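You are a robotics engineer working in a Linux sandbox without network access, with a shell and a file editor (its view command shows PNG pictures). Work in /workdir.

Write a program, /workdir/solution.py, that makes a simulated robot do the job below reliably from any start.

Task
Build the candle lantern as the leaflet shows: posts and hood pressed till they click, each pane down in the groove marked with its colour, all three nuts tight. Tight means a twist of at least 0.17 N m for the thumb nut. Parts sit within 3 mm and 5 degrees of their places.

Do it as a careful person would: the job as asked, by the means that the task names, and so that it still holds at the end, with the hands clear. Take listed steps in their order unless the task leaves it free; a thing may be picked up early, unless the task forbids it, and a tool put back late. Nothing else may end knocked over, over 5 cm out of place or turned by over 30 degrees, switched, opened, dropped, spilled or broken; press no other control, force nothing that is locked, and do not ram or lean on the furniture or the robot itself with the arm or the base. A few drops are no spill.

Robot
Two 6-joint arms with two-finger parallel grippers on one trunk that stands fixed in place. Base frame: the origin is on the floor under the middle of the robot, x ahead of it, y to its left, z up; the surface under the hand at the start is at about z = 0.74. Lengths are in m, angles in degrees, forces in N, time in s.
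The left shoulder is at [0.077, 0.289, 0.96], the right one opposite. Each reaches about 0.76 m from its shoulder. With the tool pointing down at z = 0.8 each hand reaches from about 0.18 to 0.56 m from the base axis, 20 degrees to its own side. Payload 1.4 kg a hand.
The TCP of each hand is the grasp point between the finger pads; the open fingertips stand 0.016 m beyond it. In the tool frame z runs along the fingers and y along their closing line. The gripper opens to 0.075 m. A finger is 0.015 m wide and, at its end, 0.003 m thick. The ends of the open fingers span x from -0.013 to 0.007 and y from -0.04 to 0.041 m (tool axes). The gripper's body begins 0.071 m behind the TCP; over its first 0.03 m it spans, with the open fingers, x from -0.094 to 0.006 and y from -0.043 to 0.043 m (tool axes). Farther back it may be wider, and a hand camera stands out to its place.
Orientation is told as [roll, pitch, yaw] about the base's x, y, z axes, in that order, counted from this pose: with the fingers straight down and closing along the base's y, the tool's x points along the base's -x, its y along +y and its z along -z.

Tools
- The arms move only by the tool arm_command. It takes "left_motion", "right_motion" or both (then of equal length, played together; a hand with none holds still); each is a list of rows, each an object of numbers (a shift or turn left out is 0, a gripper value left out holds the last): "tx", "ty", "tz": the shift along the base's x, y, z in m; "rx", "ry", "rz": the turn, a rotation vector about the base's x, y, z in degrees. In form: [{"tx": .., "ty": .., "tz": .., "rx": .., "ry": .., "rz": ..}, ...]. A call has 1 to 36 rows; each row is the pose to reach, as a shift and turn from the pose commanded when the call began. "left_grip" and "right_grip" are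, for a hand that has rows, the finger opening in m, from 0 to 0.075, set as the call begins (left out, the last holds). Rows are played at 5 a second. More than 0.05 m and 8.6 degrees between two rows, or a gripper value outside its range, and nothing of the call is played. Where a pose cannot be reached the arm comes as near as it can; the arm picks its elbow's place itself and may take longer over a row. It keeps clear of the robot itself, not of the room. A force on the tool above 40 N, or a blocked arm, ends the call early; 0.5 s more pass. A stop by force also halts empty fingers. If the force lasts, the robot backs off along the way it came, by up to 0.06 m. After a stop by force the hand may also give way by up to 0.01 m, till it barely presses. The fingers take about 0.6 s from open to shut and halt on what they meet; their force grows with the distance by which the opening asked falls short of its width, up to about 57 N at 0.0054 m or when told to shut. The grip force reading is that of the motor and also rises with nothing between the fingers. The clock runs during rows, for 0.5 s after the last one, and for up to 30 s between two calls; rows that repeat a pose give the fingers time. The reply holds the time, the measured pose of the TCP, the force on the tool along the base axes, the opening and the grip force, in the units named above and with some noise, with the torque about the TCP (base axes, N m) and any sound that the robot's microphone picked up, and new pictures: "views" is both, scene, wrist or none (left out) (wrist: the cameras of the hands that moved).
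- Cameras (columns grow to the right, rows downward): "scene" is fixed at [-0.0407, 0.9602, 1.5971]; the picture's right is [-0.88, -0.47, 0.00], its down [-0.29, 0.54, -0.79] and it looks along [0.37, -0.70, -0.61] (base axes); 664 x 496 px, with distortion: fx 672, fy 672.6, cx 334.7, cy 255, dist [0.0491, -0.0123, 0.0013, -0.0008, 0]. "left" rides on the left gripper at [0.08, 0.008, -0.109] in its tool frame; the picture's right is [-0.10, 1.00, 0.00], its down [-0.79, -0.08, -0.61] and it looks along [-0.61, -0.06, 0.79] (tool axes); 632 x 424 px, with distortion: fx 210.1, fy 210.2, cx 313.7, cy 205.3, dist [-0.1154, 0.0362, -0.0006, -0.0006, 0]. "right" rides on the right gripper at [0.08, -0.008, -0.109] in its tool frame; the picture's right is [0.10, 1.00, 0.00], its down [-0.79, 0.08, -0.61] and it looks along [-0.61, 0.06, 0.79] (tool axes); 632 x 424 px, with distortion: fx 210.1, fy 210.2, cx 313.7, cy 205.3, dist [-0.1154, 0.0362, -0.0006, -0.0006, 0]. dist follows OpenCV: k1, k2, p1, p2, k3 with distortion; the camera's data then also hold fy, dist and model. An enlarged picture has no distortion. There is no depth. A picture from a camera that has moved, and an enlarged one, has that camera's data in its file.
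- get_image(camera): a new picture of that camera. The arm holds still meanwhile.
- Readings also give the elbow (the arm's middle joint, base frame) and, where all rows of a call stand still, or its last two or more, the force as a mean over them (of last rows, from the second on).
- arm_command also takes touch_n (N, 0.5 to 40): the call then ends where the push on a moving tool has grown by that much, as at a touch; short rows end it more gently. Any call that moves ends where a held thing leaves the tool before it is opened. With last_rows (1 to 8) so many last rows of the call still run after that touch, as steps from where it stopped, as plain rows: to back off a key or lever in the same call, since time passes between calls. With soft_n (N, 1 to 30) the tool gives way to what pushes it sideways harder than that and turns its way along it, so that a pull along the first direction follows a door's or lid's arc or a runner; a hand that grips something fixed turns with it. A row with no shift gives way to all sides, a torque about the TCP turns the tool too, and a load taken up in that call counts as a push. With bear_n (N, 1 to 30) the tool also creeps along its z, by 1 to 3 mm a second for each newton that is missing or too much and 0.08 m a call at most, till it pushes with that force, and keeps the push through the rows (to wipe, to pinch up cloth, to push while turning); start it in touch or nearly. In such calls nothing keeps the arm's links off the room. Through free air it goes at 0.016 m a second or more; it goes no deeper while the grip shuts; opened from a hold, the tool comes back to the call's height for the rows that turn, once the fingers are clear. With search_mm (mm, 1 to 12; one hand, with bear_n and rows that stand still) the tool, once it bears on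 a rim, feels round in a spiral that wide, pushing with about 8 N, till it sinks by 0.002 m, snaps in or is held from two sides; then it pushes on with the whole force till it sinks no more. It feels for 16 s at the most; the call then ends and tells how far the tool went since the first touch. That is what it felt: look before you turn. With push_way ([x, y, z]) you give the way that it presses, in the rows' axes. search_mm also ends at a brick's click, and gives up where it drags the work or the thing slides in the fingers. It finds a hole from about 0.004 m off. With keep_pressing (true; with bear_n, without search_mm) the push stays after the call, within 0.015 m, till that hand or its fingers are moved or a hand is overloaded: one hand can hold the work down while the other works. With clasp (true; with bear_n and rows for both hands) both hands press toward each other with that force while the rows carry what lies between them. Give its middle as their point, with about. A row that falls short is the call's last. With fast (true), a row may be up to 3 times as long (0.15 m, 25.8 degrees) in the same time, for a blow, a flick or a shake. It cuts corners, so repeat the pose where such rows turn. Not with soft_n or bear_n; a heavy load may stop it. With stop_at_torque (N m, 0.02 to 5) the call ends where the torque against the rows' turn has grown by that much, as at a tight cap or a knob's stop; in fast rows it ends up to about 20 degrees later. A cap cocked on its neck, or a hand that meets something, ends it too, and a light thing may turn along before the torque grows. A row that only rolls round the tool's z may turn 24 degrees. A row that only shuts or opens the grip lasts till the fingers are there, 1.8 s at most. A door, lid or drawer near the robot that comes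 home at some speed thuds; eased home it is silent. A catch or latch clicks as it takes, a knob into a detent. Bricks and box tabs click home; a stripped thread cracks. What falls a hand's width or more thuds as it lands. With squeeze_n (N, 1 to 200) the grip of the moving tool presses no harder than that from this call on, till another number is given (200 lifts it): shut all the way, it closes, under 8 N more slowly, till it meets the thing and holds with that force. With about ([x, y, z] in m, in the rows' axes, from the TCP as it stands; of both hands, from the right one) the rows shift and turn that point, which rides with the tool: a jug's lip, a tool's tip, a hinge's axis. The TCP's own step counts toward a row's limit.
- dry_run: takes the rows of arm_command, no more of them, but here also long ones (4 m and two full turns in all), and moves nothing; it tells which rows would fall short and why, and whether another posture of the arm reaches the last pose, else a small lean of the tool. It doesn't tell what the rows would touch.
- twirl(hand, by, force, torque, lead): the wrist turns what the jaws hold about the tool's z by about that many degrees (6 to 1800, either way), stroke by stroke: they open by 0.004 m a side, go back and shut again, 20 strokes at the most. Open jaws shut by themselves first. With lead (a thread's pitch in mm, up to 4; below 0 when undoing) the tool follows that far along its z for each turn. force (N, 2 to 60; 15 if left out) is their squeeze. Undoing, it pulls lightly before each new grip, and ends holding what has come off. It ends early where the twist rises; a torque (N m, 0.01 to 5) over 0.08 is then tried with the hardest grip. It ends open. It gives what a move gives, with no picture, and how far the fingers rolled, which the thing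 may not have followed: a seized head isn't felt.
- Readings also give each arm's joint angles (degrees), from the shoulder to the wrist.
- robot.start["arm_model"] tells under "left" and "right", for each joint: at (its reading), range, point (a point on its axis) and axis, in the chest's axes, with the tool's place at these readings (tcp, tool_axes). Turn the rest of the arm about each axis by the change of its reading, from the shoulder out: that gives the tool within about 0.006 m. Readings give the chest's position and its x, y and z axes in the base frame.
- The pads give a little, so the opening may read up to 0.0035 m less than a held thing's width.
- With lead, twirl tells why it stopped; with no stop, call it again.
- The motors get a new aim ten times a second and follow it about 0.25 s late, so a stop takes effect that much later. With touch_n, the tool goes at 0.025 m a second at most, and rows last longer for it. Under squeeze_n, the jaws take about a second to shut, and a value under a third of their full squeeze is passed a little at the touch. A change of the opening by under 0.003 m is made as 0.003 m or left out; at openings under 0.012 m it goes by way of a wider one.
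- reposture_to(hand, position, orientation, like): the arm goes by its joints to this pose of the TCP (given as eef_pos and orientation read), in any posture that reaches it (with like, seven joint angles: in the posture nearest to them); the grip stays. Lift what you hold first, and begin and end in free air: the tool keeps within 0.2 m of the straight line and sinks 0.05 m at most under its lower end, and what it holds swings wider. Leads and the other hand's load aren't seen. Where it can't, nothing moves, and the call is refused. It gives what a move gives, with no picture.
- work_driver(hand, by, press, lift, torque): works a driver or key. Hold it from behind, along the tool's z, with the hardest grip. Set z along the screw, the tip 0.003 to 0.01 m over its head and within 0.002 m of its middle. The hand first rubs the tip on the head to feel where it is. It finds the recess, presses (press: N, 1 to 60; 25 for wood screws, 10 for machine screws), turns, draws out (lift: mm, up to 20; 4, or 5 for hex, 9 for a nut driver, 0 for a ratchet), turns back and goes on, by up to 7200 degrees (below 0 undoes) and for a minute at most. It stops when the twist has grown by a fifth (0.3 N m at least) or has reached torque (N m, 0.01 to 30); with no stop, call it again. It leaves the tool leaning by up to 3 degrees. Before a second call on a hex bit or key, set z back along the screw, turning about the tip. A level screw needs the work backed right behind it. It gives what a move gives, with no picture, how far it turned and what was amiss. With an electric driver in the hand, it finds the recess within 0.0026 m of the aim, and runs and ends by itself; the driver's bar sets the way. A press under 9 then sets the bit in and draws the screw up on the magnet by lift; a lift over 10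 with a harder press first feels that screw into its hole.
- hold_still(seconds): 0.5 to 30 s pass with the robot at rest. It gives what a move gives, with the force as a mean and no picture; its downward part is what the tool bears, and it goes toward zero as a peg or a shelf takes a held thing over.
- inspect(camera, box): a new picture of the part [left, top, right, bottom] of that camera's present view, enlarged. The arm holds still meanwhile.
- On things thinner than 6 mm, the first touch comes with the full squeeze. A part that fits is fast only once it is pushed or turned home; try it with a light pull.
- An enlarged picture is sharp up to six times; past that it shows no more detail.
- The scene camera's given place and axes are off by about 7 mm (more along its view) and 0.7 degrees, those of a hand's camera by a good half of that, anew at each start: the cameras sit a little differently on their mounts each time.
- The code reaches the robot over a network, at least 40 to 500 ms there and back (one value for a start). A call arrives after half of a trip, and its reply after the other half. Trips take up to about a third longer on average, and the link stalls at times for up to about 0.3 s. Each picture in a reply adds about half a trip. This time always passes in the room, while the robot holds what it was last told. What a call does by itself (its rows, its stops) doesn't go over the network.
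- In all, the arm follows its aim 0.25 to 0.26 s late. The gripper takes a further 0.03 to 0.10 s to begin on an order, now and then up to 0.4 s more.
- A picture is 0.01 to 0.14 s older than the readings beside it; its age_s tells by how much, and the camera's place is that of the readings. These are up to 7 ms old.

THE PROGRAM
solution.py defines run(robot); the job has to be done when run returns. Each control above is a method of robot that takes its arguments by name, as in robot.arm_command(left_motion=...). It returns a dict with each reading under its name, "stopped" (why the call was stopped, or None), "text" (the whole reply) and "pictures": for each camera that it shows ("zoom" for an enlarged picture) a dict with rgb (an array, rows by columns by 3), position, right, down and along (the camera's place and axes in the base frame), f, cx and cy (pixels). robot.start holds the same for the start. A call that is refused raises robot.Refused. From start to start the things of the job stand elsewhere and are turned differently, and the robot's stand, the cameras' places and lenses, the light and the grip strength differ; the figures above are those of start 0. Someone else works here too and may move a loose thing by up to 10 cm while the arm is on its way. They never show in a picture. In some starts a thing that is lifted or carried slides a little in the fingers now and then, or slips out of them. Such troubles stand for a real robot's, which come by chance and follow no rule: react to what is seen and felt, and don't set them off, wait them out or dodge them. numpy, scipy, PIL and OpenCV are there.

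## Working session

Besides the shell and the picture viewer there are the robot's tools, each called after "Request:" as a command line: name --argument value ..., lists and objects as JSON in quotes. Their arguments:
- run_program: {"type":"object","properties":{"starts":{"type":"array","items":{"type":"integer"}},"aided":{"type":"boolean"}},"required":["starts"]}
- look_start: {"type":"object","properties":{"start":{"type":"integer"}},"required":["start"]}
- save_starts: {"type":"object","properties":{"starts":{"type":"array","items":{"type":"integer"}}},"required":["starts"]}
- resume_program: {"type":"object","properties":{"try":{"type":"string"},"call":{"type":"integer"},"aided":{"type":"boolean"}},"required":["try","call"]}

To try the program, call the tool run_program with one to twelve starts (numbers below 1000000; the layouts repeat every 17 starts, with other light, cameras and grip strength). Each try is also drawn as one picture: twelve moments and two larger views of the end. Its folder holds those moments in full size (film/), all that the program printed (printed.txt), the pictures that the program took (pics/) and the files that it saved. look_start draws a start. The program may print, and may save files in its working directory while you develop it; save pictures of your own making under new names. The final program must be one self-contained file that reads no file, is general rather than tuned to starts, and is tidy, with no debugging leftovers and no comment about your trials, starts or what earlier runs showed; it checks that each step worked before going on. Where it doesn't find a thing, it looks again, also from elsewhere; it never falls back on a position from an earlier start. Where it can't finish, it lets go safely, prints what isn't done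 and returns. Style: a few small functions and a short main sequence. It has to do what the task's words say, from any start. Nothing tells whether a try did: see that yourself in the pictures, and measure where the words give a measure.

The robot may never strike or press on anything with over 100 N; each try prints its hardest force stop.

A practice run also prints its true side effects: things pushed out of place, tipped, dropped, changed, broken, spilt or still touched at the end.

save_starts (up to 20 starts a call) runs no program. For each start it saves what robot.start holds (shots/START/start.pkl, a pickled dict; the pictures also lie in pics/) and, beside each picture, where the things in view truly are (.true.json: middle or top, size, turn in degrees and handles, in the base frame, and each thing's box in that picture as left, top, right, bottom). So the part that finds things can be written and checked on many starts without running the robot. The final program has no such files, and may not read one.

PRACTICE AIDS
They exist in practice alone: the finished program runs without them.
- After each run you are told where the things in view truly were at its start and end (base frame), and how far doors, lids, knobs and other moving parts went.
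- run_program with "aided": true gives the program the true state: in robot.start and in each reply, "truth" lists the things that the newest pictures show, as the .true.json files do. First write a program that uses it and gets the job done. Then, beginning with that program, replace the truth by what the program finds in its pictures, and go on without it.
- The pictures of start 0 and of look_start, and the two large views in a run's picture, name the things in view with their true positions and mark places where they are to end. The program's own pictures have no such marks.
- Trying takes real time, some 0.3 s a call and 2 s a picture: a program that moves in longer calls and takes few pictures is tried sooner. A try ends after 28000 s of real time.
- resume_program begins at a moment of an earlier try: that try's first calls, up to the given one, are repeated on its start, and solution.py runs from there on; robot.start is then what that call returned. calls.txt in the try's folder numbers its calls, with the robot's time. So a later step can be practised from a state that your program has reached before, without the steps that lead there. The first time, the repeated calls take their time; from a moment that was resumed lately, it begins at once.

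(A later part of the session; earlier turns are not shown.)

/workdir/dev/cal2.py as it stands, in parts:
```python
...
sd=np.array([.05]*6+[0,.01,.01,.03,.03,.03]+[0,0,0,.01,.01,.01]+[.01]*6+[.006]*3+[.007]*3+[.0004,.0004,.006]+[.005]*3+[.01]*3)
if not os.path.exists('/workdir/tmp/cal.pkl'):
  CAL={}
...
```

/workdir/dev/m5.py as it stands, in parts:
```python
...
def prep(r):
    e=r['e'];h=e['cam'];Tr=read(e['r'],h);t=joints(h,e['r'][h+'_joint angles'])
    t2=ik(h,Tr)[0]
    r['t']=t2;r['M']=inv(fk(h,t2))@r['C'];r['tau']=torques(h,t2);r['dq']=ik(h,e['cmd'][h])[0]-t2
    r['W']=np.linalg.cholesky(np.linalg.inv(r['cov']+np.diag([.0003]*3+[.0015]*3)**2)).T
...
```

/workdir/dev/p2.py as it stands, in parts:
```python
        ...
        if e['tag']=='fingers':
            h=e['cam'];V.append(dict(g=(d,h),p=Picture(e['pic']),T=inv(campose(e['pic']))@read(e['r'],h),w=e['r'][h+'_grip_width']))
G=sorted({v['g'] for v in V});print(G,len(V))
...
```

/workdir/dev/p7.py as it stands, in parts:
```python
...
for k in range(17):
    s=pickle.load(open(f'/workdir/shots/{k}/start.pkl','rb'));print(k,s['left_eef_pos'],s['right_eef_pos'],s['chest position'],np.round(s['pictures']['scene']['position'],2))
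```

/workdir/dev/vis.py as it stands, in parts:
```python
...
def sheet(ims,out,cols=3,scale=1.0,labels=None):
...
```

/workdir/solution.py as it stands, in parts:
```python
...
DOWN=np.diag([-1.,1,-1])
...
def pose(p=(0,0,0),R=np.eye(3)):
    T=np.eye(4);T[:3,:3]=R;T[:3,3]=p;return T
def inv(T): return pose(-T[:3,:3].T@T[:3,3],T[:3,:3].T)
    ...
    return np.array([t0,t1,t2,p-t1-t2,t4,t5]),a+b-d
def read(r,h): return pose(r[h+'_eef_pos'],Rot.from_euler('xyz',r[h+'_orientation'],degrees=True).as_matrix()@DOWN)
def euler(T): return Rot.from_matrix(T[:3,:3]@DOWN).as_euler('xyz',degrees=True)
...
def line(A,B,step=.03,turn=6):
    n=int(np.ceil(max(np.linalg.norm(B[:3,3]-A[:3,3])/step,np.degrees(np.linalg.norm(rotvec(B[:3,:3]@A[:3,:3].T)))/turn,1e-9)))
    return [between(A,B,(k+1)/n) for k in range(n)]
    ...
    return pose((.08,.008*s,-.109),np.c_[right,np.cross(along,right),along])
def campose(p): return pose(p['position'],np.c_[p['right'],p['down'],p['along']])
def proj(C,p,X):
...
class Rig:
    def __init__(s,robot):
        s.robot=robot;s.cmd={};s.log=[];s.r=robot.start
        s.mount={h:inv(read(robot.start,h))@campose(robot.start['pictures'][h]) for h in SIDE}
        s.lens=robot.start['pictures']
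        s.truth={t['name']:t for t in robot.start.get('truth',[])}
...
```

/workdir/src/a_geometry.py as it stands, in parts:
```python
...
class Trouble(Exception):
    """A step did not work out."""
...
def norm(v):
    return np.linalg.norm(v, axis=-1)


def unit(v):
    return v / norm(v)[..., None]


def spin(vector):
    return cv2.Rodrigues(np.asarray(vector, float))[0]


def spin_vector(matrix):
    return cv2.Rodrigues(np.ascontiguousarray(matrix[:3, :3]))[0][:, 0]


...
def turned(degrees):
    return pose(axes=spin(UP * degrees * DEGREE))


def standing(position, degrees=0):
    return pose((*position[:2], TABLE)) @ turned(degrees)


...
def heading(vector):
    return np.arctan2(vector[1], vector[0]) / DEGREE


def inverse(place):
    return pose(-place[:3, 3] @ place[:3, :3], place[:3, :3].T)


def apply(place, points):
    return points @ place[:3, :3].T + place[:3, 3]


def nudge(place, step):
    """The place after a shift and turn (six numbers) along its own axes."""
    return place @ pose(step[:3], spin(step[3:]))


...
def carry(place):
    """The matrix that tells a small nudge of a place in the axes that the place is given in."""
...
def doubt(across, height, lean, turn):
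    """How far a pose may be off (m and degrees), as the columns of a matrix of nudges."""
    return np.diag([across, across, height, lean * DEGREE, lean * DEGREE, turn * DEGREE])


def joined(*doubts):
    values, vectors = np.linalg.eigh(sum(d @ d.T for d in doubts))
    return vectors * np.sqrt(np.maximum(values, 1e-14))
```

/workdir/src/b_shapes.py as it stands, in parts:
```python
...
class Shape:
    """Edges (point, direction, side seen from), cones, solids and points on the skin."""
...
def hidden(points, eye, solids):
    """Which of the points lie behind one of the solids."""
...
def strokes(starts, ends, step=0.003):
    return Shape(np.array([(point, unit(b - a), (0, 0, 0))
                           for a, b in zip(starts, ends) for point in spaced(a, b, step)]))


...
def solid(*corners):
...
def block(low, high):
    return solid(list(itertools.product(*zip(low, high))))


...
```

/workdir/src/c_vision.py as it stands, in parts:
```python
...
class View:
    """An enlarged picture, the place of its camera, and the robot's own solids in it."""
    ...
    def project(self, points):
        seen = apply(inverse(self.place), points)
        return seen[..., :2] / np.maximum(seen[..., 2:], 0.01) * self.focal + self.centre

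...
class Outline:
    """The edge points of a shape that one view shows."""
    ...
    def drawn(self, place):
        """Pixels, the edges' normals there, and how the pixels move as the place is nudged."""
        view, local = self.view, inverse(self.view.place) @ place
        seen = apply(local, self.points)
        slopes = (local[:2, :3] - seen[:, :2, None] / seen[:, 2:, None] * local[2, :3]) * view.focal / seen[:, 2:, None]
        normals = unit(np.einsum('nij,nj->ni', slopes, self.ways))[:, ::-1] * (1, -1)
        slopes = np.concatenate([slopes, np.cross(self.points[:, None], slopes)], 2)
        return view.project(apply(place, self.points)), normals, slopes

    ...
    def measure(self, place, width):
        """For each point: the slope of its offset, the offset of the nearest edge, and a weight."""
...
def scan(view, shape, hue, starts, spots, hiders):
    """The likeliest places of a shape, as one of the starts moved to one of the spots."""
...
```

```bash
cd /workdir/src
cat > d_arm.py <<'E'
# ---------------------------------------------------------------- cameras and arms

LINKS = np.array([(0, 0, 0), (0.02, 0, 0), (0, 0, 0.264), (0.245, 0, 0.06), (0, 0, -0.074), (0, 0, 0)])
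TOOL = pose((-0.044, 0, -0.1663), DOWN)
AXES = np.eye(3)[[2, 1, 1, 1, 0, 2]]
UPPER_ARM, FOREARM, STRAIGHT = 0.264, np.hypot(0.245, 0.06), -np.arctan2(0.245, 0.06)
LOWEST = np.array([-110, -80, STRAIGHT / DEGREE + 12, -172, -80, -112]) * DEGREE
HIGHEST = np.array([110, 110, 78, -8, 80, 112]) * DEGREE
MASSES = np.array([0, 1.47, 0.98, 0.47, 0.4, 0.65])
CENTRES = np.array([(0, 0, 0, 1), (0, 0, 0.13, 1), (0.12, 0, 0.055, 1), (0, 0, -0.055, 1), (0, 0, 0, 1),
                    (0, 0, -0.08, 1)])
STIFFNESS = np.array([80, 80, 80, 10, 10, 10])
WIDE = 0.075

# A joint's true angle differs from its reading by an offset, by sag and slack under its load, by
# play as the motor pulls and by a gain.  The shoulder and the camera sit a little off as well.
USUAL_ERRORS = np.r_[[0] * 6, 0, 0.0007, 0.0007, 0.005, 0.006, 0, [0] * 6,
                     -0.0028, -0.0007, -0.0002, -0.0003, -0.0008, -0.0007, [0] * 18]
ERROR_SIZES = np.r_[[0.02] * 3, [0.05] * 3, 1e-6, 0.001, 0.0015, 0.005, 0.008, 1e-6,
                    [1e-6] * 3, 0.002, 0.002, 1e-6, [0.0005] * 6, [0.006] * 6,
                    [0.003] * 3, [0.006] * 3, 0.003, 0.003, 0.006, [0.007] * 3]


def chain(shoulder, angles):
    """The places of the six joints and of the tool."""
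    places = [shoulder]
    for link, axis, angle in zip(LINKS, AXES, angles):
        places.append(places[-1] @ pose(link, spin(axis * angle)))
    return np.array(places[1:] + [places[-1] @ TOOL])


def unchain(shoulder, tool):
    """The joint angles for a place of the tool; out of reach the elbow is straight."""
    wrist = inverse(shoulder) @ tool @ inverse(TOOL)
    x, y, z = wrist[:3, 3]
    swing = np.arctan2(y, x)
    axes = spin(-swing * UP) @ wrist[:3, :3]
    pitch = np.arctan2(axes[0, 2], axes[2, 2])
    out, up = np.hypot(x, y) - 0.02 + 0.074 * np.sin(pitch), z + 0.074 * np.cos(pitch)
    bend = np.arccos(np.clip((out ** 2 + up ** 2 - UPPER_ARM ** 2 - FOREARM ** 2) / (2 * UPPER_ARM * FOREARM), -1, 1))
    lean = np.arctan2(out, up) - np.arctan2(FOREARM * np.sin(bend), UPPER_ARM + FOREARM * np.cos(bend))
    return np.array([swing, lean, bend + STRAIGHT, pitch - lean - bend - STRAIGHT,
                     -np.arcsin(np.clip(axes[1, 2], -1, 1)), np.arctan2(axes[1, 0], axes[1, 1])])


def joint_axes(places):
    return np.einsum('nij,nj->ni', places[:6, :3, :3], AXES)


def joint_loads(places):
    """The torques that the arm's weight puts on the joints."""
    moments = np.einsum('nij,nj->ni', places[:6, :2], CENTRES) * MASSES[:, None]
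    levers = np.cumsum(moments[::-1], 0)[::-1] - np.cumsum(MASSES[::-1])[::-1, None] * places[:6, :2, 3]
    axes = joint_axes(places)
    return 9.81 * (levers[:, 0] * axes[:, 1] - levers[:, 1] * axes[:, 0])


def pointing(point, yaw, tilt, bite=0.0):
    """The tool at a point, leaning from straight down by tilt toward the heading yaw."""
    return pose(point) @ turned(yaw) @ pose(axes=spin((0, -tilt * DEGREE, 0)) @ DOWN) @ pose((0, 0, -bite))


def camera_place(picture):
    left, _, right = np.linalg.svd(np.c_[picture['right'], picture['down'], picture['along']])
    return pose(picture['position'], left @ right)


@functools.lru_cache(None)
def hand_shape(opening):
    """Tips (2), fingers (4), body, motor, camera and its strut as solids in the tool's axes."""
    levels = [(0.016, -0.005, 0.003), (-0.012, -0.031, 0.008), (-0.05, -0.069, 0.024), (-0.075, -0.1, 0.037)]
    shape = Shape()
    for pair, side in itertools.product(zip(levels, levels[1:]), (1, -1)):
        shape += solid([(x, side * (opening / 2 + y), z)
                        for z, back, thickness in pair for x in (0.007, back) for y in (0, thickness)])
    camera = block((-0.012, -0.019, -0.024), (0.012, 0.019, 0)).at(pose((0.08, 0, -0.109), spin((0, -0.66, 0))))
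    return (shape + block((-0.096, -0.055, -0.105), (0.008, 0.055, -0.071))
            + block((-0.08, -0.036, -0.21), (-0.008, 0.036, -0.105))
            + camera + block((-0.02, -0.012, -0.137), (0.085, 0.012, -0.118)))


def finger_shape(opening):
    """The edges of the fingers as their own camera sees them."""
    outer = np.array([(0.0068, 0.0031, 0.014), (0.007, 0.0076, -0.012), (0.0071, 0.0226, -0.048)])
    inner = np.array([(-0.0055, 0, 0.014), (-0.0172, 0.0001, 0.0016), (-0.0549, 0.0027, -0.04)])
    end = np.array([(0.0065, 0.0002, 0.016), (0.0065, 0.002, 0.016)])
    edges = sum((strokes(p[:-1], p[1:], 0.0015) for p in (outer, inner, end, end)), Shape()).edges
    edges[:, 0, 1] += opening / 2
    return Shape(np.r_[edges, edges * (1, -1, 1)])


class Camera:
    """The fixed camera, with what is known of how far it sits from its given place."""

    def __init__(self, robot, name):
        self.robot, self.name, self.lens = robot, name, robot.start['pictures'][name]
        self.mount = camera_place(self.lens)
        self.expect(np.zeros(6), np.array([0.005, 0.005, 0.01, 0.01, 0.01, 0.01]))

    def expect(self, usual, sizes):
        self.usual, self.sizes, self.errors, self.spread = usual, sizes, usual.copy(), np.diag(sizes)

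    def given_place(self):
        return self.mount

    def posture(self, picture=None):
        return None

    def placed(self, posture):
        """The camera's true place, and how it moves with each of the errors."""
        place = nudge(self.mount, self.errors)
        return place, carry(place)

    def look(self, point, radius):
        """An enlarged picture of what lies within a radius of a point."""
        centre = apply(inverse(self.placed(self.posture())[0]), point)
        rays = (centre[:2] + radius * np.array([(1, 0), (-1, 0), (0, 1), (0, -1)])) / max(centre[2], 0.03)
        square = np.minimum((rays ** 2).sum(1, keepdims=True), 3)
        k1, k2 = self.lens['dist'][:2]
        pixels = rays * (1 + k1 * square + k2 * square ** 2) * self.lens['f'] + (self.lens['cx'], self.lens['cy'])
        size = np.array(self.lens['rgb'].shape[1::-1])
        low = np.clip(pixels.min(0), 0, size - 60)
        box = np.r_[low, np.clip(pixels.max(0), low + 60, size)].astype(int).tolist()
        return View(self.robot.inspect(camera=self.name, box=box)['pictures']['zoom'], self)


class Arm(Camera):
    """An arm and its camera.  Angles are as read; places are true ones."""

    def __init__(self, robot, name):
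        super().__init__(robot, name)
        self.expect(USUAL_ERRORS, ERROR_SIZES)
        self.side = 1 if name == 'left' else -1
        self.shoulder = pose(np.add(robot.start['chest position'], (0.06, 0.3 * self.side, 0)).round(3))
        self.read(robot.start)
        self.mount = inverse(chain(self.shoulder, self.angles)[-1]) @ self.mount
        self.friction, self.droop = np.array([0.3, 0.6, 0.6, 0.6, 0.4, 0.3]) * DEGREE, np.zeros(6)
        self.children = []
        self.take_over()

    def read(self, reply):
        self.reply = reply
        axes = Rotation.from_euler('xyz', reply[self.name + '_orientation'], degrees=True).as_matrix() @ DOWN
        self.angles = unchain(self.shoulder, pose(reply[self.name + '_eef_pos'], axes))
        self.opening = reply[self.name + '_grip_width']

    def take_over(self):
        """Command the pose that the arm stands in, so that the command is known."""
        self.aim, reply = self.angles, self.reply
        self.read(self.robot.reposture_to(hand=self.name, position=list(reply[self.name + '_eef_pos']),
                                          orientation=list(reply[self.name + '_orientation']),
                                          like=list(reply[self.name + '_joint angles'])))

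    def causes(self, angles, lag=np.zeros(6)):
        loads = joint_loads(chain(self.shoulder, angles))
        return np.array([np.ones(6), loads, np.tanh(loads / 0.05), np.clip(lag / 0.004, -1, 1),
                         angles - (0, 0.5, 0, -1.2, 0, 0)])

    def slip(self, causes):
        return (self.errors[:30].reshape(5, 6) * causes).sum(0)

    def places(self, angles, lag=np.zeros(6)):
        return chain(nudge(self.shoulder, self.errors[30:36]), angles + self.slip(self.causes(angles, lag)))

    @property
    def place(self):
        return self.places(*self.posture())[-1]

    def posture(self, picture=None):
        angles = unchain(self.shoulder, camera_place(picture) @ inverse(self.mount)) if picture else self.angles
        return angles, self.aim - angles

    def placed(self, posture):
        places = self.places(*posture)
        place, axes = places[-1] @ nudge(self.mount, self.errors[36:]), joint_axes(places)
        screws = np.c_[np.cross(places[:6, :3, 3], axes), axes].T
        return place, np.hstack([screws * cause for cause in self.causes(*posture)]
                                + [carry(self.shoulder), carry(place)])

    def solve(self, tool):
        """The angles that bring the tool to a place, or None."""
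        true = angles = unchain(nudge(self.shoulder, self.errors[30:36]), tool)
        if true[2] < STRAIGHT + 5 * DEGREE:
            return None
        for _ in range(2):
            angles = true - self.slip(self.causes(angles))
        return angles if (angles > LOWEST).all() and (angles < HIGHEST).all() else None

    def shape(self):
        return hand_shape(round(self.opening, 3)).at(self.place)

    def command(self, rows, **options):
        reply = self.robot.arm_command(**{self.name + '_motion': rows}, **options)
        self.read(reply)
        if reply['stopped']:
            self.take_over()
            raise Trouble(reply['stopped'])
        return 'click' in reply['text']

    def play(self, aims, opening=None):
        """Command these angles one after the other.  Returns whether a click was heard."""
        aims, tools = [self.aim, *aims], [chain(self.shoulder, a)[-1] for a in (self.aim, *aims)]
        k, clicked = 1, False
        while k < len(aims):
            change = gap(tools[k - 1], tools[k])
            if norm(change[:3]) < 0.045 and norm(change[3:]) < 8.4 * DEGREE:
                k += 1
            else:
                aims.insert(k, (aims[k - 1] + aims[k]) / 2)
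                tools.insert(k, chain(self.shoulder, aims[k])[-1])
        for k in range(0, len(aims) - 1, 36):
            start, *rest = tools[k:k + 37]
            rows = [np.r_[t[:3, 3] - start[:3, 3], spin_vector(t @ inverse(start)) / DEGREE] for t in rest]
            self.aim = aims[k + len(rest)]
            clicked |= self.command([dict(zip(('tx', 'ty', 'tz', 'rx', 'ry', 'rz'), r.tolist())) for r in rows],
                                    **({} if opening is None else {self.name + '_grip': min(opening, WIDE)}))
        return clicked

    def leading(self, path):
        """Aims for a path of angles that lead each joint by its friction, and the last lead."""
        lead, last, aims = np.clip((self.aim - self.angles - self.droop) / self.friction, -1, 1), self.angles, []
        for angles in path:
            lead, last = np.clip(lead + (angles - last) / (0.12 * DEGREE), -1, 1), angles
            aims.append(angles + self.droop + lead * self.friction)
        return aims, lead

    def glide(self, path, opening=None):
        """Follow a path of angles through free air, and learn from where the arm comes to rest."""
        aims, lead = self.leading(path)
        self.play(aims + aims[-1:], opening)
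        miss = np.clip(path[-1] - self.angles, -0.01, 0.01)
        self.droop = self.droop + 0.25 * miss
        self.friction = np.clip(self.friction + 0.15 * miss * lead, 0.1 * DEGREE, 1.5 * DEGREE)

    def way(self, tools):
        path = [self.solve(tool) for tool in tools]
        if any(angles is None for angles in path):
            raise Trouble('out of reach')
        return path

    def move(self, tool, step=0.012):
        self.glide(self.way(line(self.place, tool, step)))

    def bearing(self, angles, point, force, twist=0.0):
        """How far the aim must lie beyond the angles to press down at a point and twist to the left."""
        places = self.places(angles)
        axes = joint_axes(places)
        return (-force * np.cross(axes, point - places[:6, :3, 3])[:, 2] + twist * axes[:, 2]) / STIFFNESS

    def relax(self):
        self.play([self.angles + self.droop])

    def grip(self, opening):
        self.command([{}], **{self.name + '_grip': min(opening, WIDE)})


E
cat > e_cell.py <<'E'
# ---------------------------------------------------------------- the table and what is on it

class Thing:
    """A part or a rack.  It stands free, or goes along with a parent: a thing or an arm."""

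    def __init__(self, kind, place, parent=None):
        self.kind, self.children, self.parent = kind, [], None
        self.put(place, parent)

    def put(self, place, parent=None):
        if self.parent:
            self.parent.children.remove(self)
        if parent:
            parent.children.append(self)
        self.parent, self.local = parent, inverse(parent.place) @ place if parent else place

    @property
    def place(self):
        return self.parent.place @ self.local if self.parent else self.local

    @property
    def middle(self):
        skin = self.whole().skin
        return apply(self.place, (skin.min(0) + skin.max(0)) / 2)

    @property
    def radius(self):
        return norm(apply(self.place, self.whole().skin) - self.middle).max()

    def whole(self):
        """The thing's shape together with that of its children; glass hides nothing."""
        shape = sum((child.whole().at(child.local) for child in self.children), self.kind.shape)
        return Shape(shape.edges, skin=shape.skin) if self.kind is PANE else shape

    def family(self):
        return [self, *self.children]


@dataclass
class Sighting:
    """A thing (or None, for the fingers) as a camera saw it."""
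    camera: Camera
    posture: tuple
    thing: Thing
    seen: np.ndarray
    weight: np.ndarray

    def misfit(self):
        """The weighted misfit, and its slopes by the camera's errors and by the thing's place."""
        place, slopes = self.camera.placed(self.posture)
        target = self.thing.place if self.thing else self.camera.places(*self.posture)[-1]
        if not self.thing:
            slopes[:, :36] = 0
        return (self.weight @ gap(self.seen, inverse(place) @ target),
                -self.weight @ carry(inverse(target)) @ slopes, self.weight[:, (0, 1, 5)])


class Cell:
    """The robot and all that is known of the table."""

    def __init__(self, robot):
        self.scene, self.arms = Camera(robot, 'scene'), [Arm(robot, 'left'), Arm(robot, 'right')]
        self.things, self.sightings, self.edge = [], [], None

    def all(self, kind):
        return [thing for thing in self.things if thing.kind is kind]

    def other(self, arm):
        return self.arms[arm is self.arms[0]]

    def shapes(self, without=()):
        return [t.kind.shape.at(t.place) for t in self.things if t not in without]

    def hiders(self, without=()):
        return [body for shape in self.shapes([*without, *self.all(PANE)]) for body in shape.solids]

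    def obstacles(self, without=()):
        return np.concatenate([shape.skin for shape in self.shapes(without)] + [np.zeros((1, 3))])

    def look(self, camera, point, radius):
        view = camera.look(point, radius)
        for arm in self.arms:
            view.hiders += arm.shape().solids[:7 if arm is camera else None]
        return view

    def fit(self, thing, views, spread):
        return fit(views, thing.whole(), thing.place, spread, self.hiders(thing.family()))

    def note(self, view, thing, found):
        """Keep a fit for the calibration."""
        cover = np.linalg.inv(found.firmness + np.eye(6)) + doubt(0.0003, 0.0003, 0.1, 0.1) ** 2
        self.sightings.append(Sighting(view.camera, view.posture, thing, inverse(view.place) @ found.place,
                                       np.linalg.cholesky(np.linalg.inv(cover)).T))

    def calibrate(self):
        """Find the errors of cameras and arms, and the places of the things, that fit all sightings."""
        cameras = [self.scene, *self.arms]
        things = list(dict.fromkeys(s.thing for s in self.sightings if s.thing))
        ends = np.cumsum([0] + [len(c.errors) for c in cameras] + [3] * len(things))
        columns = {owner: slice(a, b) for owner, a, b in zip(cameras + things, ends, ends[1:])}
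        sizes = np.concatenate([c.sizes for c in cameras] + [np.ones(3 * len(things))])
        for tolerance in (1e6, 1e3, 100, 30):
            firmness, pull = np.diag(sizes ** -2.0), np.zeros(len(sizes))
            for camera in cameras:
                pull[columns[camera]] = (camera.usual - camera.errors) / camera.sizes ** 2
            for sighting in self.sightings:
                misfit, by_camera, by_thing = sighting.misfit()
                slopes = np.zeros((6, len(sizes)))
                slopes[:, columns[sighting.camera]] = by_camera
                if sighting.thing:
                    slopes[:, columns[sighting.thing]] = by_thing
                trust = 1 / (1 + misfit @ misfit / tolerance)
                firmness += trust * slopes.T @ slopes
                pull -= trust * slopes.T @ misfit
            step = np.linalg.solve(firmness, pull)
            for camera in cameras:
                own = columns[camera]
                camera.errors = camera.errors + step[own]
                camera.spread = np.linalg.cholesky(np.linalg.inv(firmness[own, own]))
            for thing in things:
                x, y, turn = step[columns[thing]]
                thing.put(nudge(thing.place, (x, y, 0, 0, 0, turn)))


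def blur_of(view, place):
    """How far a thing may seem off in a view, for want of knowing the camera's place."""
    return joined(carry(inverse(place)) @ view.camera.placed(view.posture)[1] @ view.camera.spread,
                  doubt(0.0007, 0.0007, 0.15, 0.15))


# ---------------------------------------------------------------- moving without touching

# The room that each solid of the hand needs, and that it would like to have.
NEEDS = np.array([-0.001] * 2 + [0.001] * 4 + [0.004] * 4)
LIKES = np.array([0.003] * 2 + [0.008] * 4 + [0.018] * 4)


def crowding(places, opening, obstacles, margin=0.0, load=()):
    """How much the arm is crowded in a posture: 0 if it is free, infinite if it would touch."""
    tool, solids = places[-1], hand_shape(round(min(opening, WIDE), 3)).solids + list(load)
    near = apply(inverse(tool), obstacles[norm(obstacles - tool[:3, 3]) < 0.25])
    rooms = []
    for body in solids:
        close = near[norm(near - body.middle) < body.radius + 0.03]
        distances = (close @ body.faces[:, :3].T + body.faces[:, 3]).max(1)
        rooms.append(distances.min(initial=(body.corners @ tool[2, :3]).min() + tool[2, 3] - TABLE))
    elbow, wrist = places[2:4, :3, 3]
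    joints = [wrist, (2 * wrist + elbow) / 3, (wrist + 2 * elbow) / 3]
    rooms.append(min(min(norm(obstacles - joint).min(), joint[2] - TABLE) for joint in joints) - 0.05)
    needs, likes = (np.r_[limits, [limits[2]] * len(load), limits[-1]] for limits in (NEEDS, LIKES))
    if (rooms < needs).any():
        return np.inf
    return 2 * (np.maximum((likes + margin - rooms) / (likes + margin - needs), 0) ** 2).sum()


def strain(angles):
    """How awkward a posture is."""
    bend = (angles[2] - STRAIGHT) / DEGREE
    return 2 * (max(0, 45 - bend) / 33) ** 2 + (angles[4] / 1.1) ** 2 + 0.6 * (angles[5] / 1.9) ** 4


def lifted(arm, angles, height):
    """The posture with the tool at least that high, and drawn in if need be."""
    tool = arm.places(angles)[-1]
    if tool[2, 3] >= height:
        return angles
    inward = unit((arm.shoulder - tool)[:3, 3] * (1, 1, 0))
    for back in np.arange(0, 0.3, 0.015):
        higher = arm.solve(pose(back * inward + UP * (height - tool[2, 3])) @ tool)
        if higher is not None:
            return higher
    return angles


def joint_line(arm, start, end):
    change = gap(arm.places(start)[-1], arm.places(end)[-1])
    count = int(max(norm(change[:3]) / 0.03, norm(change[3:]) / (7 * DEGREE), abs(end - start).max() / 0.15)) + 1
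    return list(np.linspace(start, end, count + 1)[1:]) + [end] if abs(end - start).max() > 1e-6 else []


def travel(cell, arm, angles, opening=None):
    """Go up, across and down to a posture, as high as it takes to clear everything."""
    obstacles = np.r_[cell.obstacles(arm.children), cell.other(arm).shape().skin[::3]]
    load = [body.at(thing.local) for thing in arm.children for body in thing.kind.shape.solids]
    width, routes = max(arm.opening, opening or 0), []
    for height in (0, *np.arange(0.84, 1.17, 0.04)):
        stops = [arm.angles, lifted(arm, arm.angles, height), lifted(arm, angles, height), angles]
        path = [a for start, end in zip(stops, stops[1:]) for a in joint_line(arm, start, end)] or [angles]
        probes = [(a + b) / 2 for a, b in zip([arm.angles] + path, path)] + path
        tight = 0
        for probe in probes:
            tight += crowding(arm.places(probe), width, obstacles, 0.014, load)
            if tight == np.inf:
                break
        routes.append((tight + 0.03 * len(path), path))
        if tight < 0.2:
            break
    cost, path = min(routes, key=lambda route: route[0])
    if cost == np.inf:
        raise Trouble('no free way')
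    arm.glide(path, opening)


def park(cell, arm):
    travel(cell, arm, arm.solve(pointing((0.24, 0.47 * arm.side, 1.02), 35 * arm.side, 5)))


def gazing(point, distance, yaw, tilt, lean, roll=0):
    """The tool's place for its camera to see a point, lean degrees off the fingers' direction."""
    axes = (pointing((0, 0, 0), yaw, tilt) @ turned(roll))[:3, :3]
    return pose(point - axes @ (distance * np.array([-np.sin(lean * DEGREE), 0, np.cos(lean * DEGREE)])
                                + (0.08, 0, -0.109)), axes)


def bearing_to(arm, point):
    return heading(point[:2] - arm.shoulder[:2, 3])


def aloft(arm, tool):
    """The angles for a place of the tool that is well above all on the table, or None."""
    lowest = min(tool[2, 3], (tool @ arm.mount)[2, 3])
    return arm.solve(tool) if lowest > TABLE + 0.21 and tool[0, 3] > 0.2 and tool[1, 3] * arm.side > -0.12 else None


E
cat > f_survey.py <<'E'
# ---------------------------------------------------------------- finding things

LANDMARKS = (BASE, ROOF, FRAME, POST_RACK, PANE_RACK)
LOOSE = (CUP, CANDLE, HOOD, NUT, NUT, NUT)
SEEN = 0.3


def table_spots(point, radius, step=0.006):
    x, y = np.mgrid[0.22:0.86:step, -0.62:0.62:step]
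    spots = np.c_[x.ravel(), y.ravel(), np.full(x.size, TABLE)]
    return spots[norm((spots - point)[:, :2]) < radius]


def new_thing(kind, place):
    thing = Thing(kind, place)
    for part, local in RACKED.get(kind, ()):
        Thing(part, place @ local, thing)
    return thing


def upright(place):
    return standing(place[:3, 3], heading(place[:3, 0]))


def candidates(cell, view, thing, spots):
    """Fits of a thing that may stand at any of the spots, the best first."""
    kind, shape, hiders = thing.kind, thing.whole(), cell.hiders(thing.family())
    starts = [turned(a) for a in range(0, kind.period, 12)] or [pose()]
    fits = [fit([view], shape, guess, joined(doubt(0.005, 0.002, 0.3, 7), 0.3 * blur_of(view, guess)), hiders)
            for guess in scan(view, shape, kind.hue, starts, spots, hiders + view.hiders)]
    return sorted((f for f in fits if f.quality > 0.6 * SEEN), key=lambda f: -f.quality)


def overviews(cell):
    """Pictures of the table: from the fixed camera, then from the hands in several places."""
    for y in (0.22, -0.22):
        yield cell.look(cell.scene, np.array([0.55, y, TABLE]), 0.36)
    for x, y, tilt in ((0.5, 0.3, 20), (0.45, 0.05, 10), (0.7, 0.35, 35), (0.65, 0.05, 35)):
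        for arm in cell.arms:
            point = np.array([x, y * arm.side, TABLE])
            angles = aloft(arm, gazing(point, 0.42, bearing_to(arm, point), tilt, 15))
            if angles is not None:
                park(cell, cell.other(arm))
                travel(cell, arm, angles, WIDE)
                yield cell.look(arm, point, 0.28)


def find_landmarks(cell):
    missing = list(LANDMARKS)
    for view in overviews(cell):
        for kind in list(missing):
            thing = new_thing(kind, pose())
            for found in candidates(cell, view, thing, table_spots(0, 2, 0.008))[:1]:
                if found.quality > SEEN:
                    thing.put(upright(found.place))
                    cell.things += thing.family()
                    cell.note(view, thing, found)
                    missing.remove(kind)
        if not missing:
            return
    raise Trouble('not found: ' + ', '.join(kind.name for kind in missing))


def calibrate_arm(cell, arm, random):
    """Look at the fingers and at the large things, each time from where there is most to learn."""
    marks = [t for t in cell.things if t.kind in LANDMARKS and (t.kind is BASE or t.place[1, 3] * arm.side > 0)]
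    choices = []
    for thing in marks * 150:
        point, sample = thing.middle, random.uniform((0.22, -80, 0, 5, -35), (0.36, 80, 55, 22, 35))
        angles = aloft(arm, gazing(point, sample[0], bearing_to(arm, point) + sample[1], *sample[2:]))
        if angles is not None and strain(angles) < 2:
            slopes = carry(inverse(thing.place)) @ arm.placed((angles, np.zeros(6)))[1]
            choices.append((thing, angles, np.linalg.solve(doubt(0.0005, 0.0005, 0.15, 0.15), slopes)))

    def worth(choice):
        thing, angles, slopes = choice
        news = slopes @ arm.spread
        return (np.linalg.slogdet(np.eye(6) + news @ news.T)[1] - 0.5 * abs(angles - arm.angles).max()
                - 1.5 * sum(s.thing is thing and s.camera is arm for s in cell.sightings) / (1 + 2 * (thing.kind is BASE)))

    for count in range(22):
        done = [s for s in cell.sightings if s.camera is arm]
        if len(done) >= 15:
            return
        choice = max((c for c in choices if count > 2 or c[0].kind is BASE), key=worth)
        choices = [c for c in choices if c is not choice]
        thing, angles, _ = choice
        travel(cell, arm, angles, WIDE)
        if sum(s.thing is None for s in done) < 2:
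            view = arm.look(arm.place[:3, 3], 0.045)
            tool = arm.places(*view.posture)[-1]
            found = fit([view], finger_shape(arm.opening), tool, doubt(0.004, 0.005, 0.4, 0.4))
            if found.quality > SEEN:
                cell.note(view, None, found)
        view = cell.look(arm, thing.middle, thing.radius + (0.04 if count < 2 else 0.01))
        found = cell.fit(thing, [view], joined(blur_of(view, thing.place), doubt(0.004, 0.001, 0.1, 1.5)))
        if found.quality > SEEN:
            cell.note(view, thing, found)
            cell.calibrate()
    raise Trouble(f'the {arm.name} camera does not make out the parts')


def close_look(cell, thing, spread, tries=2):
    """Go and look at a thing from near by.  Returns whether it is there, and corrects its place."""
    point, choices = thing.middle, []
    hiders = cell.hiders(thing.family())
    for arm, yaw, tilt, distance in itertools.product(cell.arms, (0, -35, 35), (5, 20, 35, 50), (0.3, 0.36, 0.42)):
        tool = gazing(point, distance, bearing_to(arm, point) + yaw, tilt, 12)
        angles = aloft(arm, tool)
        if angles is not None:
            blocked = hidden(apply(thing.place, thing.kind.shape.skin[::7]), (tool @ arm.mount)[:3, 3], hiders).mean()
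            choices.append((5 * blocked + 10 * distance + 0.3 * strain(angles) - point[1] * arm.side, arm, angles))
    for _, arm, angles in sorted(choices, key=lambda choice: choice[0])[:3 * tries:3]:
        make_room(cell, arm, point)
        travel(cell, arm, angles)
        view = cell.look(arm, point, thing.radius + 0.03)
        found = cell.fit(thing, [view], joined(spread, blur_of(view, thing.place)))
        if found.quality > SEEN:
            thing.put(found.place, thing.parent)
            return True
    return False


def make_room(cell, arm, point):
    """Park the other arm if its hand is near a point that this one is going to."""
    other = cell.other(arm)
    if norm((other.place[:3, 3] - point)[:2]) < 0.3 or other.place[1, 3] * other.side < 0.15:
        park(cell, other)


def find_loose(cell):
    missing = list(LOOSE)
    for view in overviews(cell):
        for kind in dict.fromkeys(missing):
            for found in candidates(cell, view, Thing(kind, pose()), table_spots(0, 2, 0.004)):
                thing = Thing(kind, upright(found.place))
                free = norm((cell.obstacles() - thing.middle)[:, :2]).min() > 0.008
                if kind in missing and free and close_look(cell, thing, doubt(0.004, 0.001, 0.3, 1), 1):
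                    cell.things.append(thing)
                    missing.remove(kind)
        if not missing:
            return
    raise Trouble('not found: ' + ', '.join(kind.name for kind in missing))


def survey(cell):
    random = np.random.default_rng(0)
    for arm in cell.arms:
        park(cell, arm)
    find_landmarks(cell)
    for arm in cell.arms:
        calibrate_arm(cell, arm, random)
        park(cell, arm)
    find_loose(cell)


E
cat > y_dev.py <<'E'
# ---- development harness (not in the final program)
import pickle, time, os, sys, traceback
np.set_printoptions(precision=4, suppress=True, linewidth=200)
cv2.setNumThreads(1)
class Dev: log=None; n=0; pics=0; fits=0; t=0; out='.'
def say(*a):
    if Dev.log is None: Dev.log=open(Dev.out+'/log.txt','w',buffering=1)
    print(f'[c{Dev.n} {Dev.t:.0f}s cpu{time.process_time():.0f}]',*a,file=Dev.log)
class Tap:
    def __init__(s,robot):
        s.robot,s.start,s.Refused=robot,robot.start,robot.Refused;s.f=open('tape.pkl','wb');s.dump(('start',{},robot.start))
    def dump(s,x):
        name,k,r=x;r=dict(r);r['pictures']={c:{**p,'rgb':cv2.imencode('.png',p['rgb'],[cv2.IMWRITE_PNG_COMPRESSION,1])[1]} for c,p in r.get('pictures',{}).items()}
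        pickle.dump((name,k,r),s.f);s.f.flush()
    def __getattr__(s,name):
        if name.startswith('__'): raise AttributeError(name)
        def call(**k):
            Dev.n+=1;r=getattr(s.robot,name)(**k);s.dump((name,k,r));Dev.t=r.get('time_s',Dev.t)
            extra=[l for l in r.get('text','').split('\n') if not l.startswith(('left','right','chest','time_s')) and l.strip()]
            if name!='inspect' and extra: say('   TEXT',extra)
            return r
        return call
def overlay(view,shape,place,hiders,guess=None):
    im=(np.sqrt(view.light)**.8*255).astype('u1')
    for T,c in ((guess,(80,80,255)),(place,None)):
        if T is None: continue
        o=Outline(view,shape,T,hiders)
        if len(o.points):
            for u,w in zip(o.drawn(T)[0],o.measure(T,1)[2]): cv2.circle(im,tuple(np.round(u*16).astype(int).tolist()),10,c or ((0,255,0) if w>.3 else (255,0,0)),-1,cv2.LINE_AA,4)
    return im if view.camera.name=='scene' else im[::-1,::-1]
_fit=fit
def fit(views,shape,guess,spread,hiders=()):
    f=_fit(views,shape,guess,spread,hiders);Dev.fits+=1;fr=sys._getframe(1)
    thing=fr.f_locals.get('thing');who=fr.f_code.co_name
    while who in('fit','<listcomp>','<genexpr>'): fr=fr.f_back;who=fr.f_code.co_name;thing=thing or fr.f_locals.get('thing')
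    d=guess[:3,:3]@gap(guess,f.place).reshape(2,3).T
    say(f'  fit#{Dev.fits} {who} {thing.kind.name if thing else ""} {"+".join(v.camera.name for v in views)} q={f.quality:.2f} at',f.place[:3,3].round(4),'d',(d[:,0]*1e3).round(1),(d[:,1]/DEGREE).round(1))
    os.makedirs(Dev.out+'/fits',exist_ok=True)
    cv2.imwrite(f'{Dev.out}/fits/{Dev.fits:03d}.jpg',np.hstack([cv2.resize(overlay(v,shape,f.place,hiders),(632,421)) for v in views])[...,::-1],[cv2.IMWRITE_JPEG_QUALITY,88])
    return f
def dump_cell(cell,name):
    keep=[(c,c.robot,c.lens) for c in (cell.scene,*cell.arms)];kinds=[(t,t.kind) for t in cell.things]
    for c,_,l in keep: c.robot=None;c.lens={**l,'rgb':l['rgb'][...,:0]}
    class P(pickle.Pickler):
        def persistent_id(s,o):
            if isinstance(o,Kind): return ('kind',o.name)
            if isinstance(o,type) and o.__name__ in('Cell','Arm','Camera','Thing','Sighting'): return ('class',o.__name__)
    P(open(f'{Dev.out}/{name}.cell','wb')).dump(cell)
    for c,r,l in keep: c.robot=r;c.lens=l
def load_cell(path,robot=None):
    class U(pickle.Unpickler):
        def persistent_load(s,p): return globals()[p[1]] if p[0]=='class' else next(k for k in globals().values() if isinstance(k,Kind) and k.name==p[1])
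    cell=U(open(path,'rb')).load()
    for c in (cell.scene,*cell.arms): c.robot=robot
    return cell
E
cat > z_exp.py <<'E'
def run(robot):
    robot=Tap(robot);cell=None
    try:
        cell=Cell(robot);survey(cell)
    except Exception:
        say(traceback.format_exc());print(traceback.format_exc()[-300:])
    for s in cell.sightings: say(s.camera.name,s.thing.kind.name if s.thing else 'fingers',s.misfit()[0].round(1))
    for a in cell.arms: say(a.name,'\n',(a.errors[:30].reshape(5,6)/DEGREE).round(2),'\n',(a.errors[30:]*1e3).round(1),a.friction/DEGREE,a.droop/DEGREE)
    for t in cell.things:
        if not t.parent: say(t.kind.name,t.place[:3,3],round(heading(t.place[:3,0]),1))
    dump_cell(cell,'survey')
    for arm in cell.arms: park(cell,arm)
    for y in (.22,-.22): cell.look(cell.scene,np.array([.55,y,TABLE]),.36)
E
cat > /workdir/build.sh <<'E'
#!/bin/bash
cd /workdir/src
if [ "$1" = final ]; then cat [a-w]_*.py > ../solution.py; else cat [a-w]_*.py y_dev.py > ../dev/lib.py; cat ../dev/lib.py ${1:-z_exp.py} > ../solution.py; fi
python3 -m py_compile ../solution.py
E
chmod +x /workdir/build.sh; /workdir/build.sh
cd /workdir/dev; cat > t1.py <<'E'
from lib import *
import lib,vis,time
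class R:
    def __init__(s,k): s.start=pickle.load(open(f'/workdir/shots/{k}/start.pkl','rb'))
    def reposture_to(s,**k): return s.start
    def inspect(s,camera,box):
        p=s.start['pictures'][camera];K=np.array([[p['f'],0,p['cx']],[0,p['f'],p['cy']],[0,0,1]])
        return dict(pictures=dict(zoom={**p,'rgb':cv2.undistort(p['rgb'],K,np.array(p['dist']))}))
Dev.out='/workdir/tmp';ims=[]
for k in map(int,sys.argv[1:]):
    cell=Cell(R(k));view=cell.look(cell.scene,np.array([.5,0,.74]),1);im=None;out=[]
    for kind in LANDMARKS+LOOSE[:4]:
        t0=time.time();thing=new_thing(kind,pose());c=candidates(cell,view,thing,table_spots(0,2,.008 if kind in LANDMARKS else .004))
        out.append(f'{kind.name} {[round(float(f.quality),2) for f in c]} {time.time()-t0:.1f}s')
        for f in c[:3 if kind is NUT else 1]:
            thing=new_thing(kind,upright(f.place));o=Outline(view,thing.whole(),f.place);cell.things+=thing.family()
            if im is None: im=(np.sqrt(view.light)*255).astype('u1')
            for u in o.drawn(f.place)[0][::2]: im[int(u[1]+.5),int(u[0]+.5)]=(0,255,0)
            cv2.putText(im,kind.name,tuple(int(v) for v in view.project(f.place[:3,3])+(8,0)),0,.4,(0,0,255))
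    print(k,' | '.join(out));ims.append(im)
vis.sheet(ims,'a.png',3,.9)
E
python3 t1.py 2 4 5 10 12 13
```

```text
2 base [0.59, 0.59] 1.4s | roof [0.73, 0.73, 0.72, 0.46] 1.0s | frame [0.68, 0.68, 0.68, 0.68] 0.8s | post rack [0.59, 0.59, 0.57, 0.3] 2.1s | pane rack [0.67, 0.67, 0.66, 0.35] 1.4s | cup [0.53, 0.46, 0.36, 0.36] 0.7s | candle [0.34, 0.32, 0.3, 0.29] 0.9s | hood [0.65, 0.54, 0.33, 0.26] 0.4s | nut [0.7, 0.63, 0.51, 0.31] 0.4s
4 base [0.63, 0.63] 1.4s | roof [0.73, 0.73, 0.67, 0.49] 1.1s | frame [0.72, 0.72, 0.72, 0.72] 0.8s | post rack [0.66, 0.66, 0.58, 0.58] 2.0s | pane rack [0.73, 0.73, 0.65, 0.64] 1.5s | cup [0.59, 0.39, 0.33, 0.3] 0.6s | candle [0.29, 0.27, 0.26, 0.26] 1.0s | hood [0.72, 0.54, 0.35, 0.33] 0.6s | nut [0.76, 0.65, 0.27, 0.27] 0.4s
5 base [0.74, 0.74] 1.4s | roof [0.67, 0.67, 0.67, 0.45] 1.0s | frame [0.7, 0.7, 0.7, 0.69] 0.9s | post rack [0.66, 0.55, 0.38, 0.36] 2.8s | pane rack [0.65, 0.53, 0.53, 0.46] 1.6s | cup [0.44, 0.3, 0.27] 0.6s | candle [0.37] 0.9s | hood [0.55, 0.39, 0.3, 0.27] 0.5s | nut [0.68, 0.66, 0.66] 0.4s
10 base [0.73, 0.73, 0.73, 0.21] 1.3s | roof [0.73, 0.73, 0.56, 0.46] 1.0s | frame [0.74, 0.74, 0.74, 0.74] 0.8s | post rack [0.62, 0.61, 0.51, 0.51] 2.6s | pane rack [0.55, 0.55, 0.55, 0.41] 1.7s | cup [0.59, 0.37, 0.32] 0.7s | candle [0.45, 0.36, 0.35, 0.29] 1.0s | hood [0.65, 0.43, 0.36, 0.3] 0.5s | nut [0.77, 0.75, 0.25] 0.5s
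12 base [0.74, 0.74, 0.21, 0.2] 1.3s | roof [0.75, 0.75, 0.69, 0.5] 1.0s | frame [0.61, 0.61, 0.6, 0.6] 0.9s | post rack [0.57, 0.35, 0.35, 0.34] 2.7s | pane rack [0.55, 0.54, 0.37, 0.32] 1.5s | cup [0.65, 0.44, 0.4, 0.35] 0.7s | candle [0.27, 0.27, 0.26, 0.2] 1.0s | hood [0.69, 0.49, 0.35, 0.33] 0.5s | nut [0.73, 0.67, 0.63, 0.31] 0.6s
13 base [0.24, 0.21, 0.21, 0.2] 1.3s | roof [0.44, 0.32, 0.2, 0.19] 1.0s | frame [] 0.8s | post rack [0.5, 0.48, 0.46, 0.46] 1.8s | pane rack [0.45, 0.42, 0.34, 0.28] 1.2s | cup [0.53, 0.33, 0.27] 0.6s | candle [0.45, 0.4, 0.38, 0.21] 0.8s | hood [0.43, 0.35, 0.33, 0.3] 0.4s | nut [0.52, 0.5, 0.45] 0.4s
```

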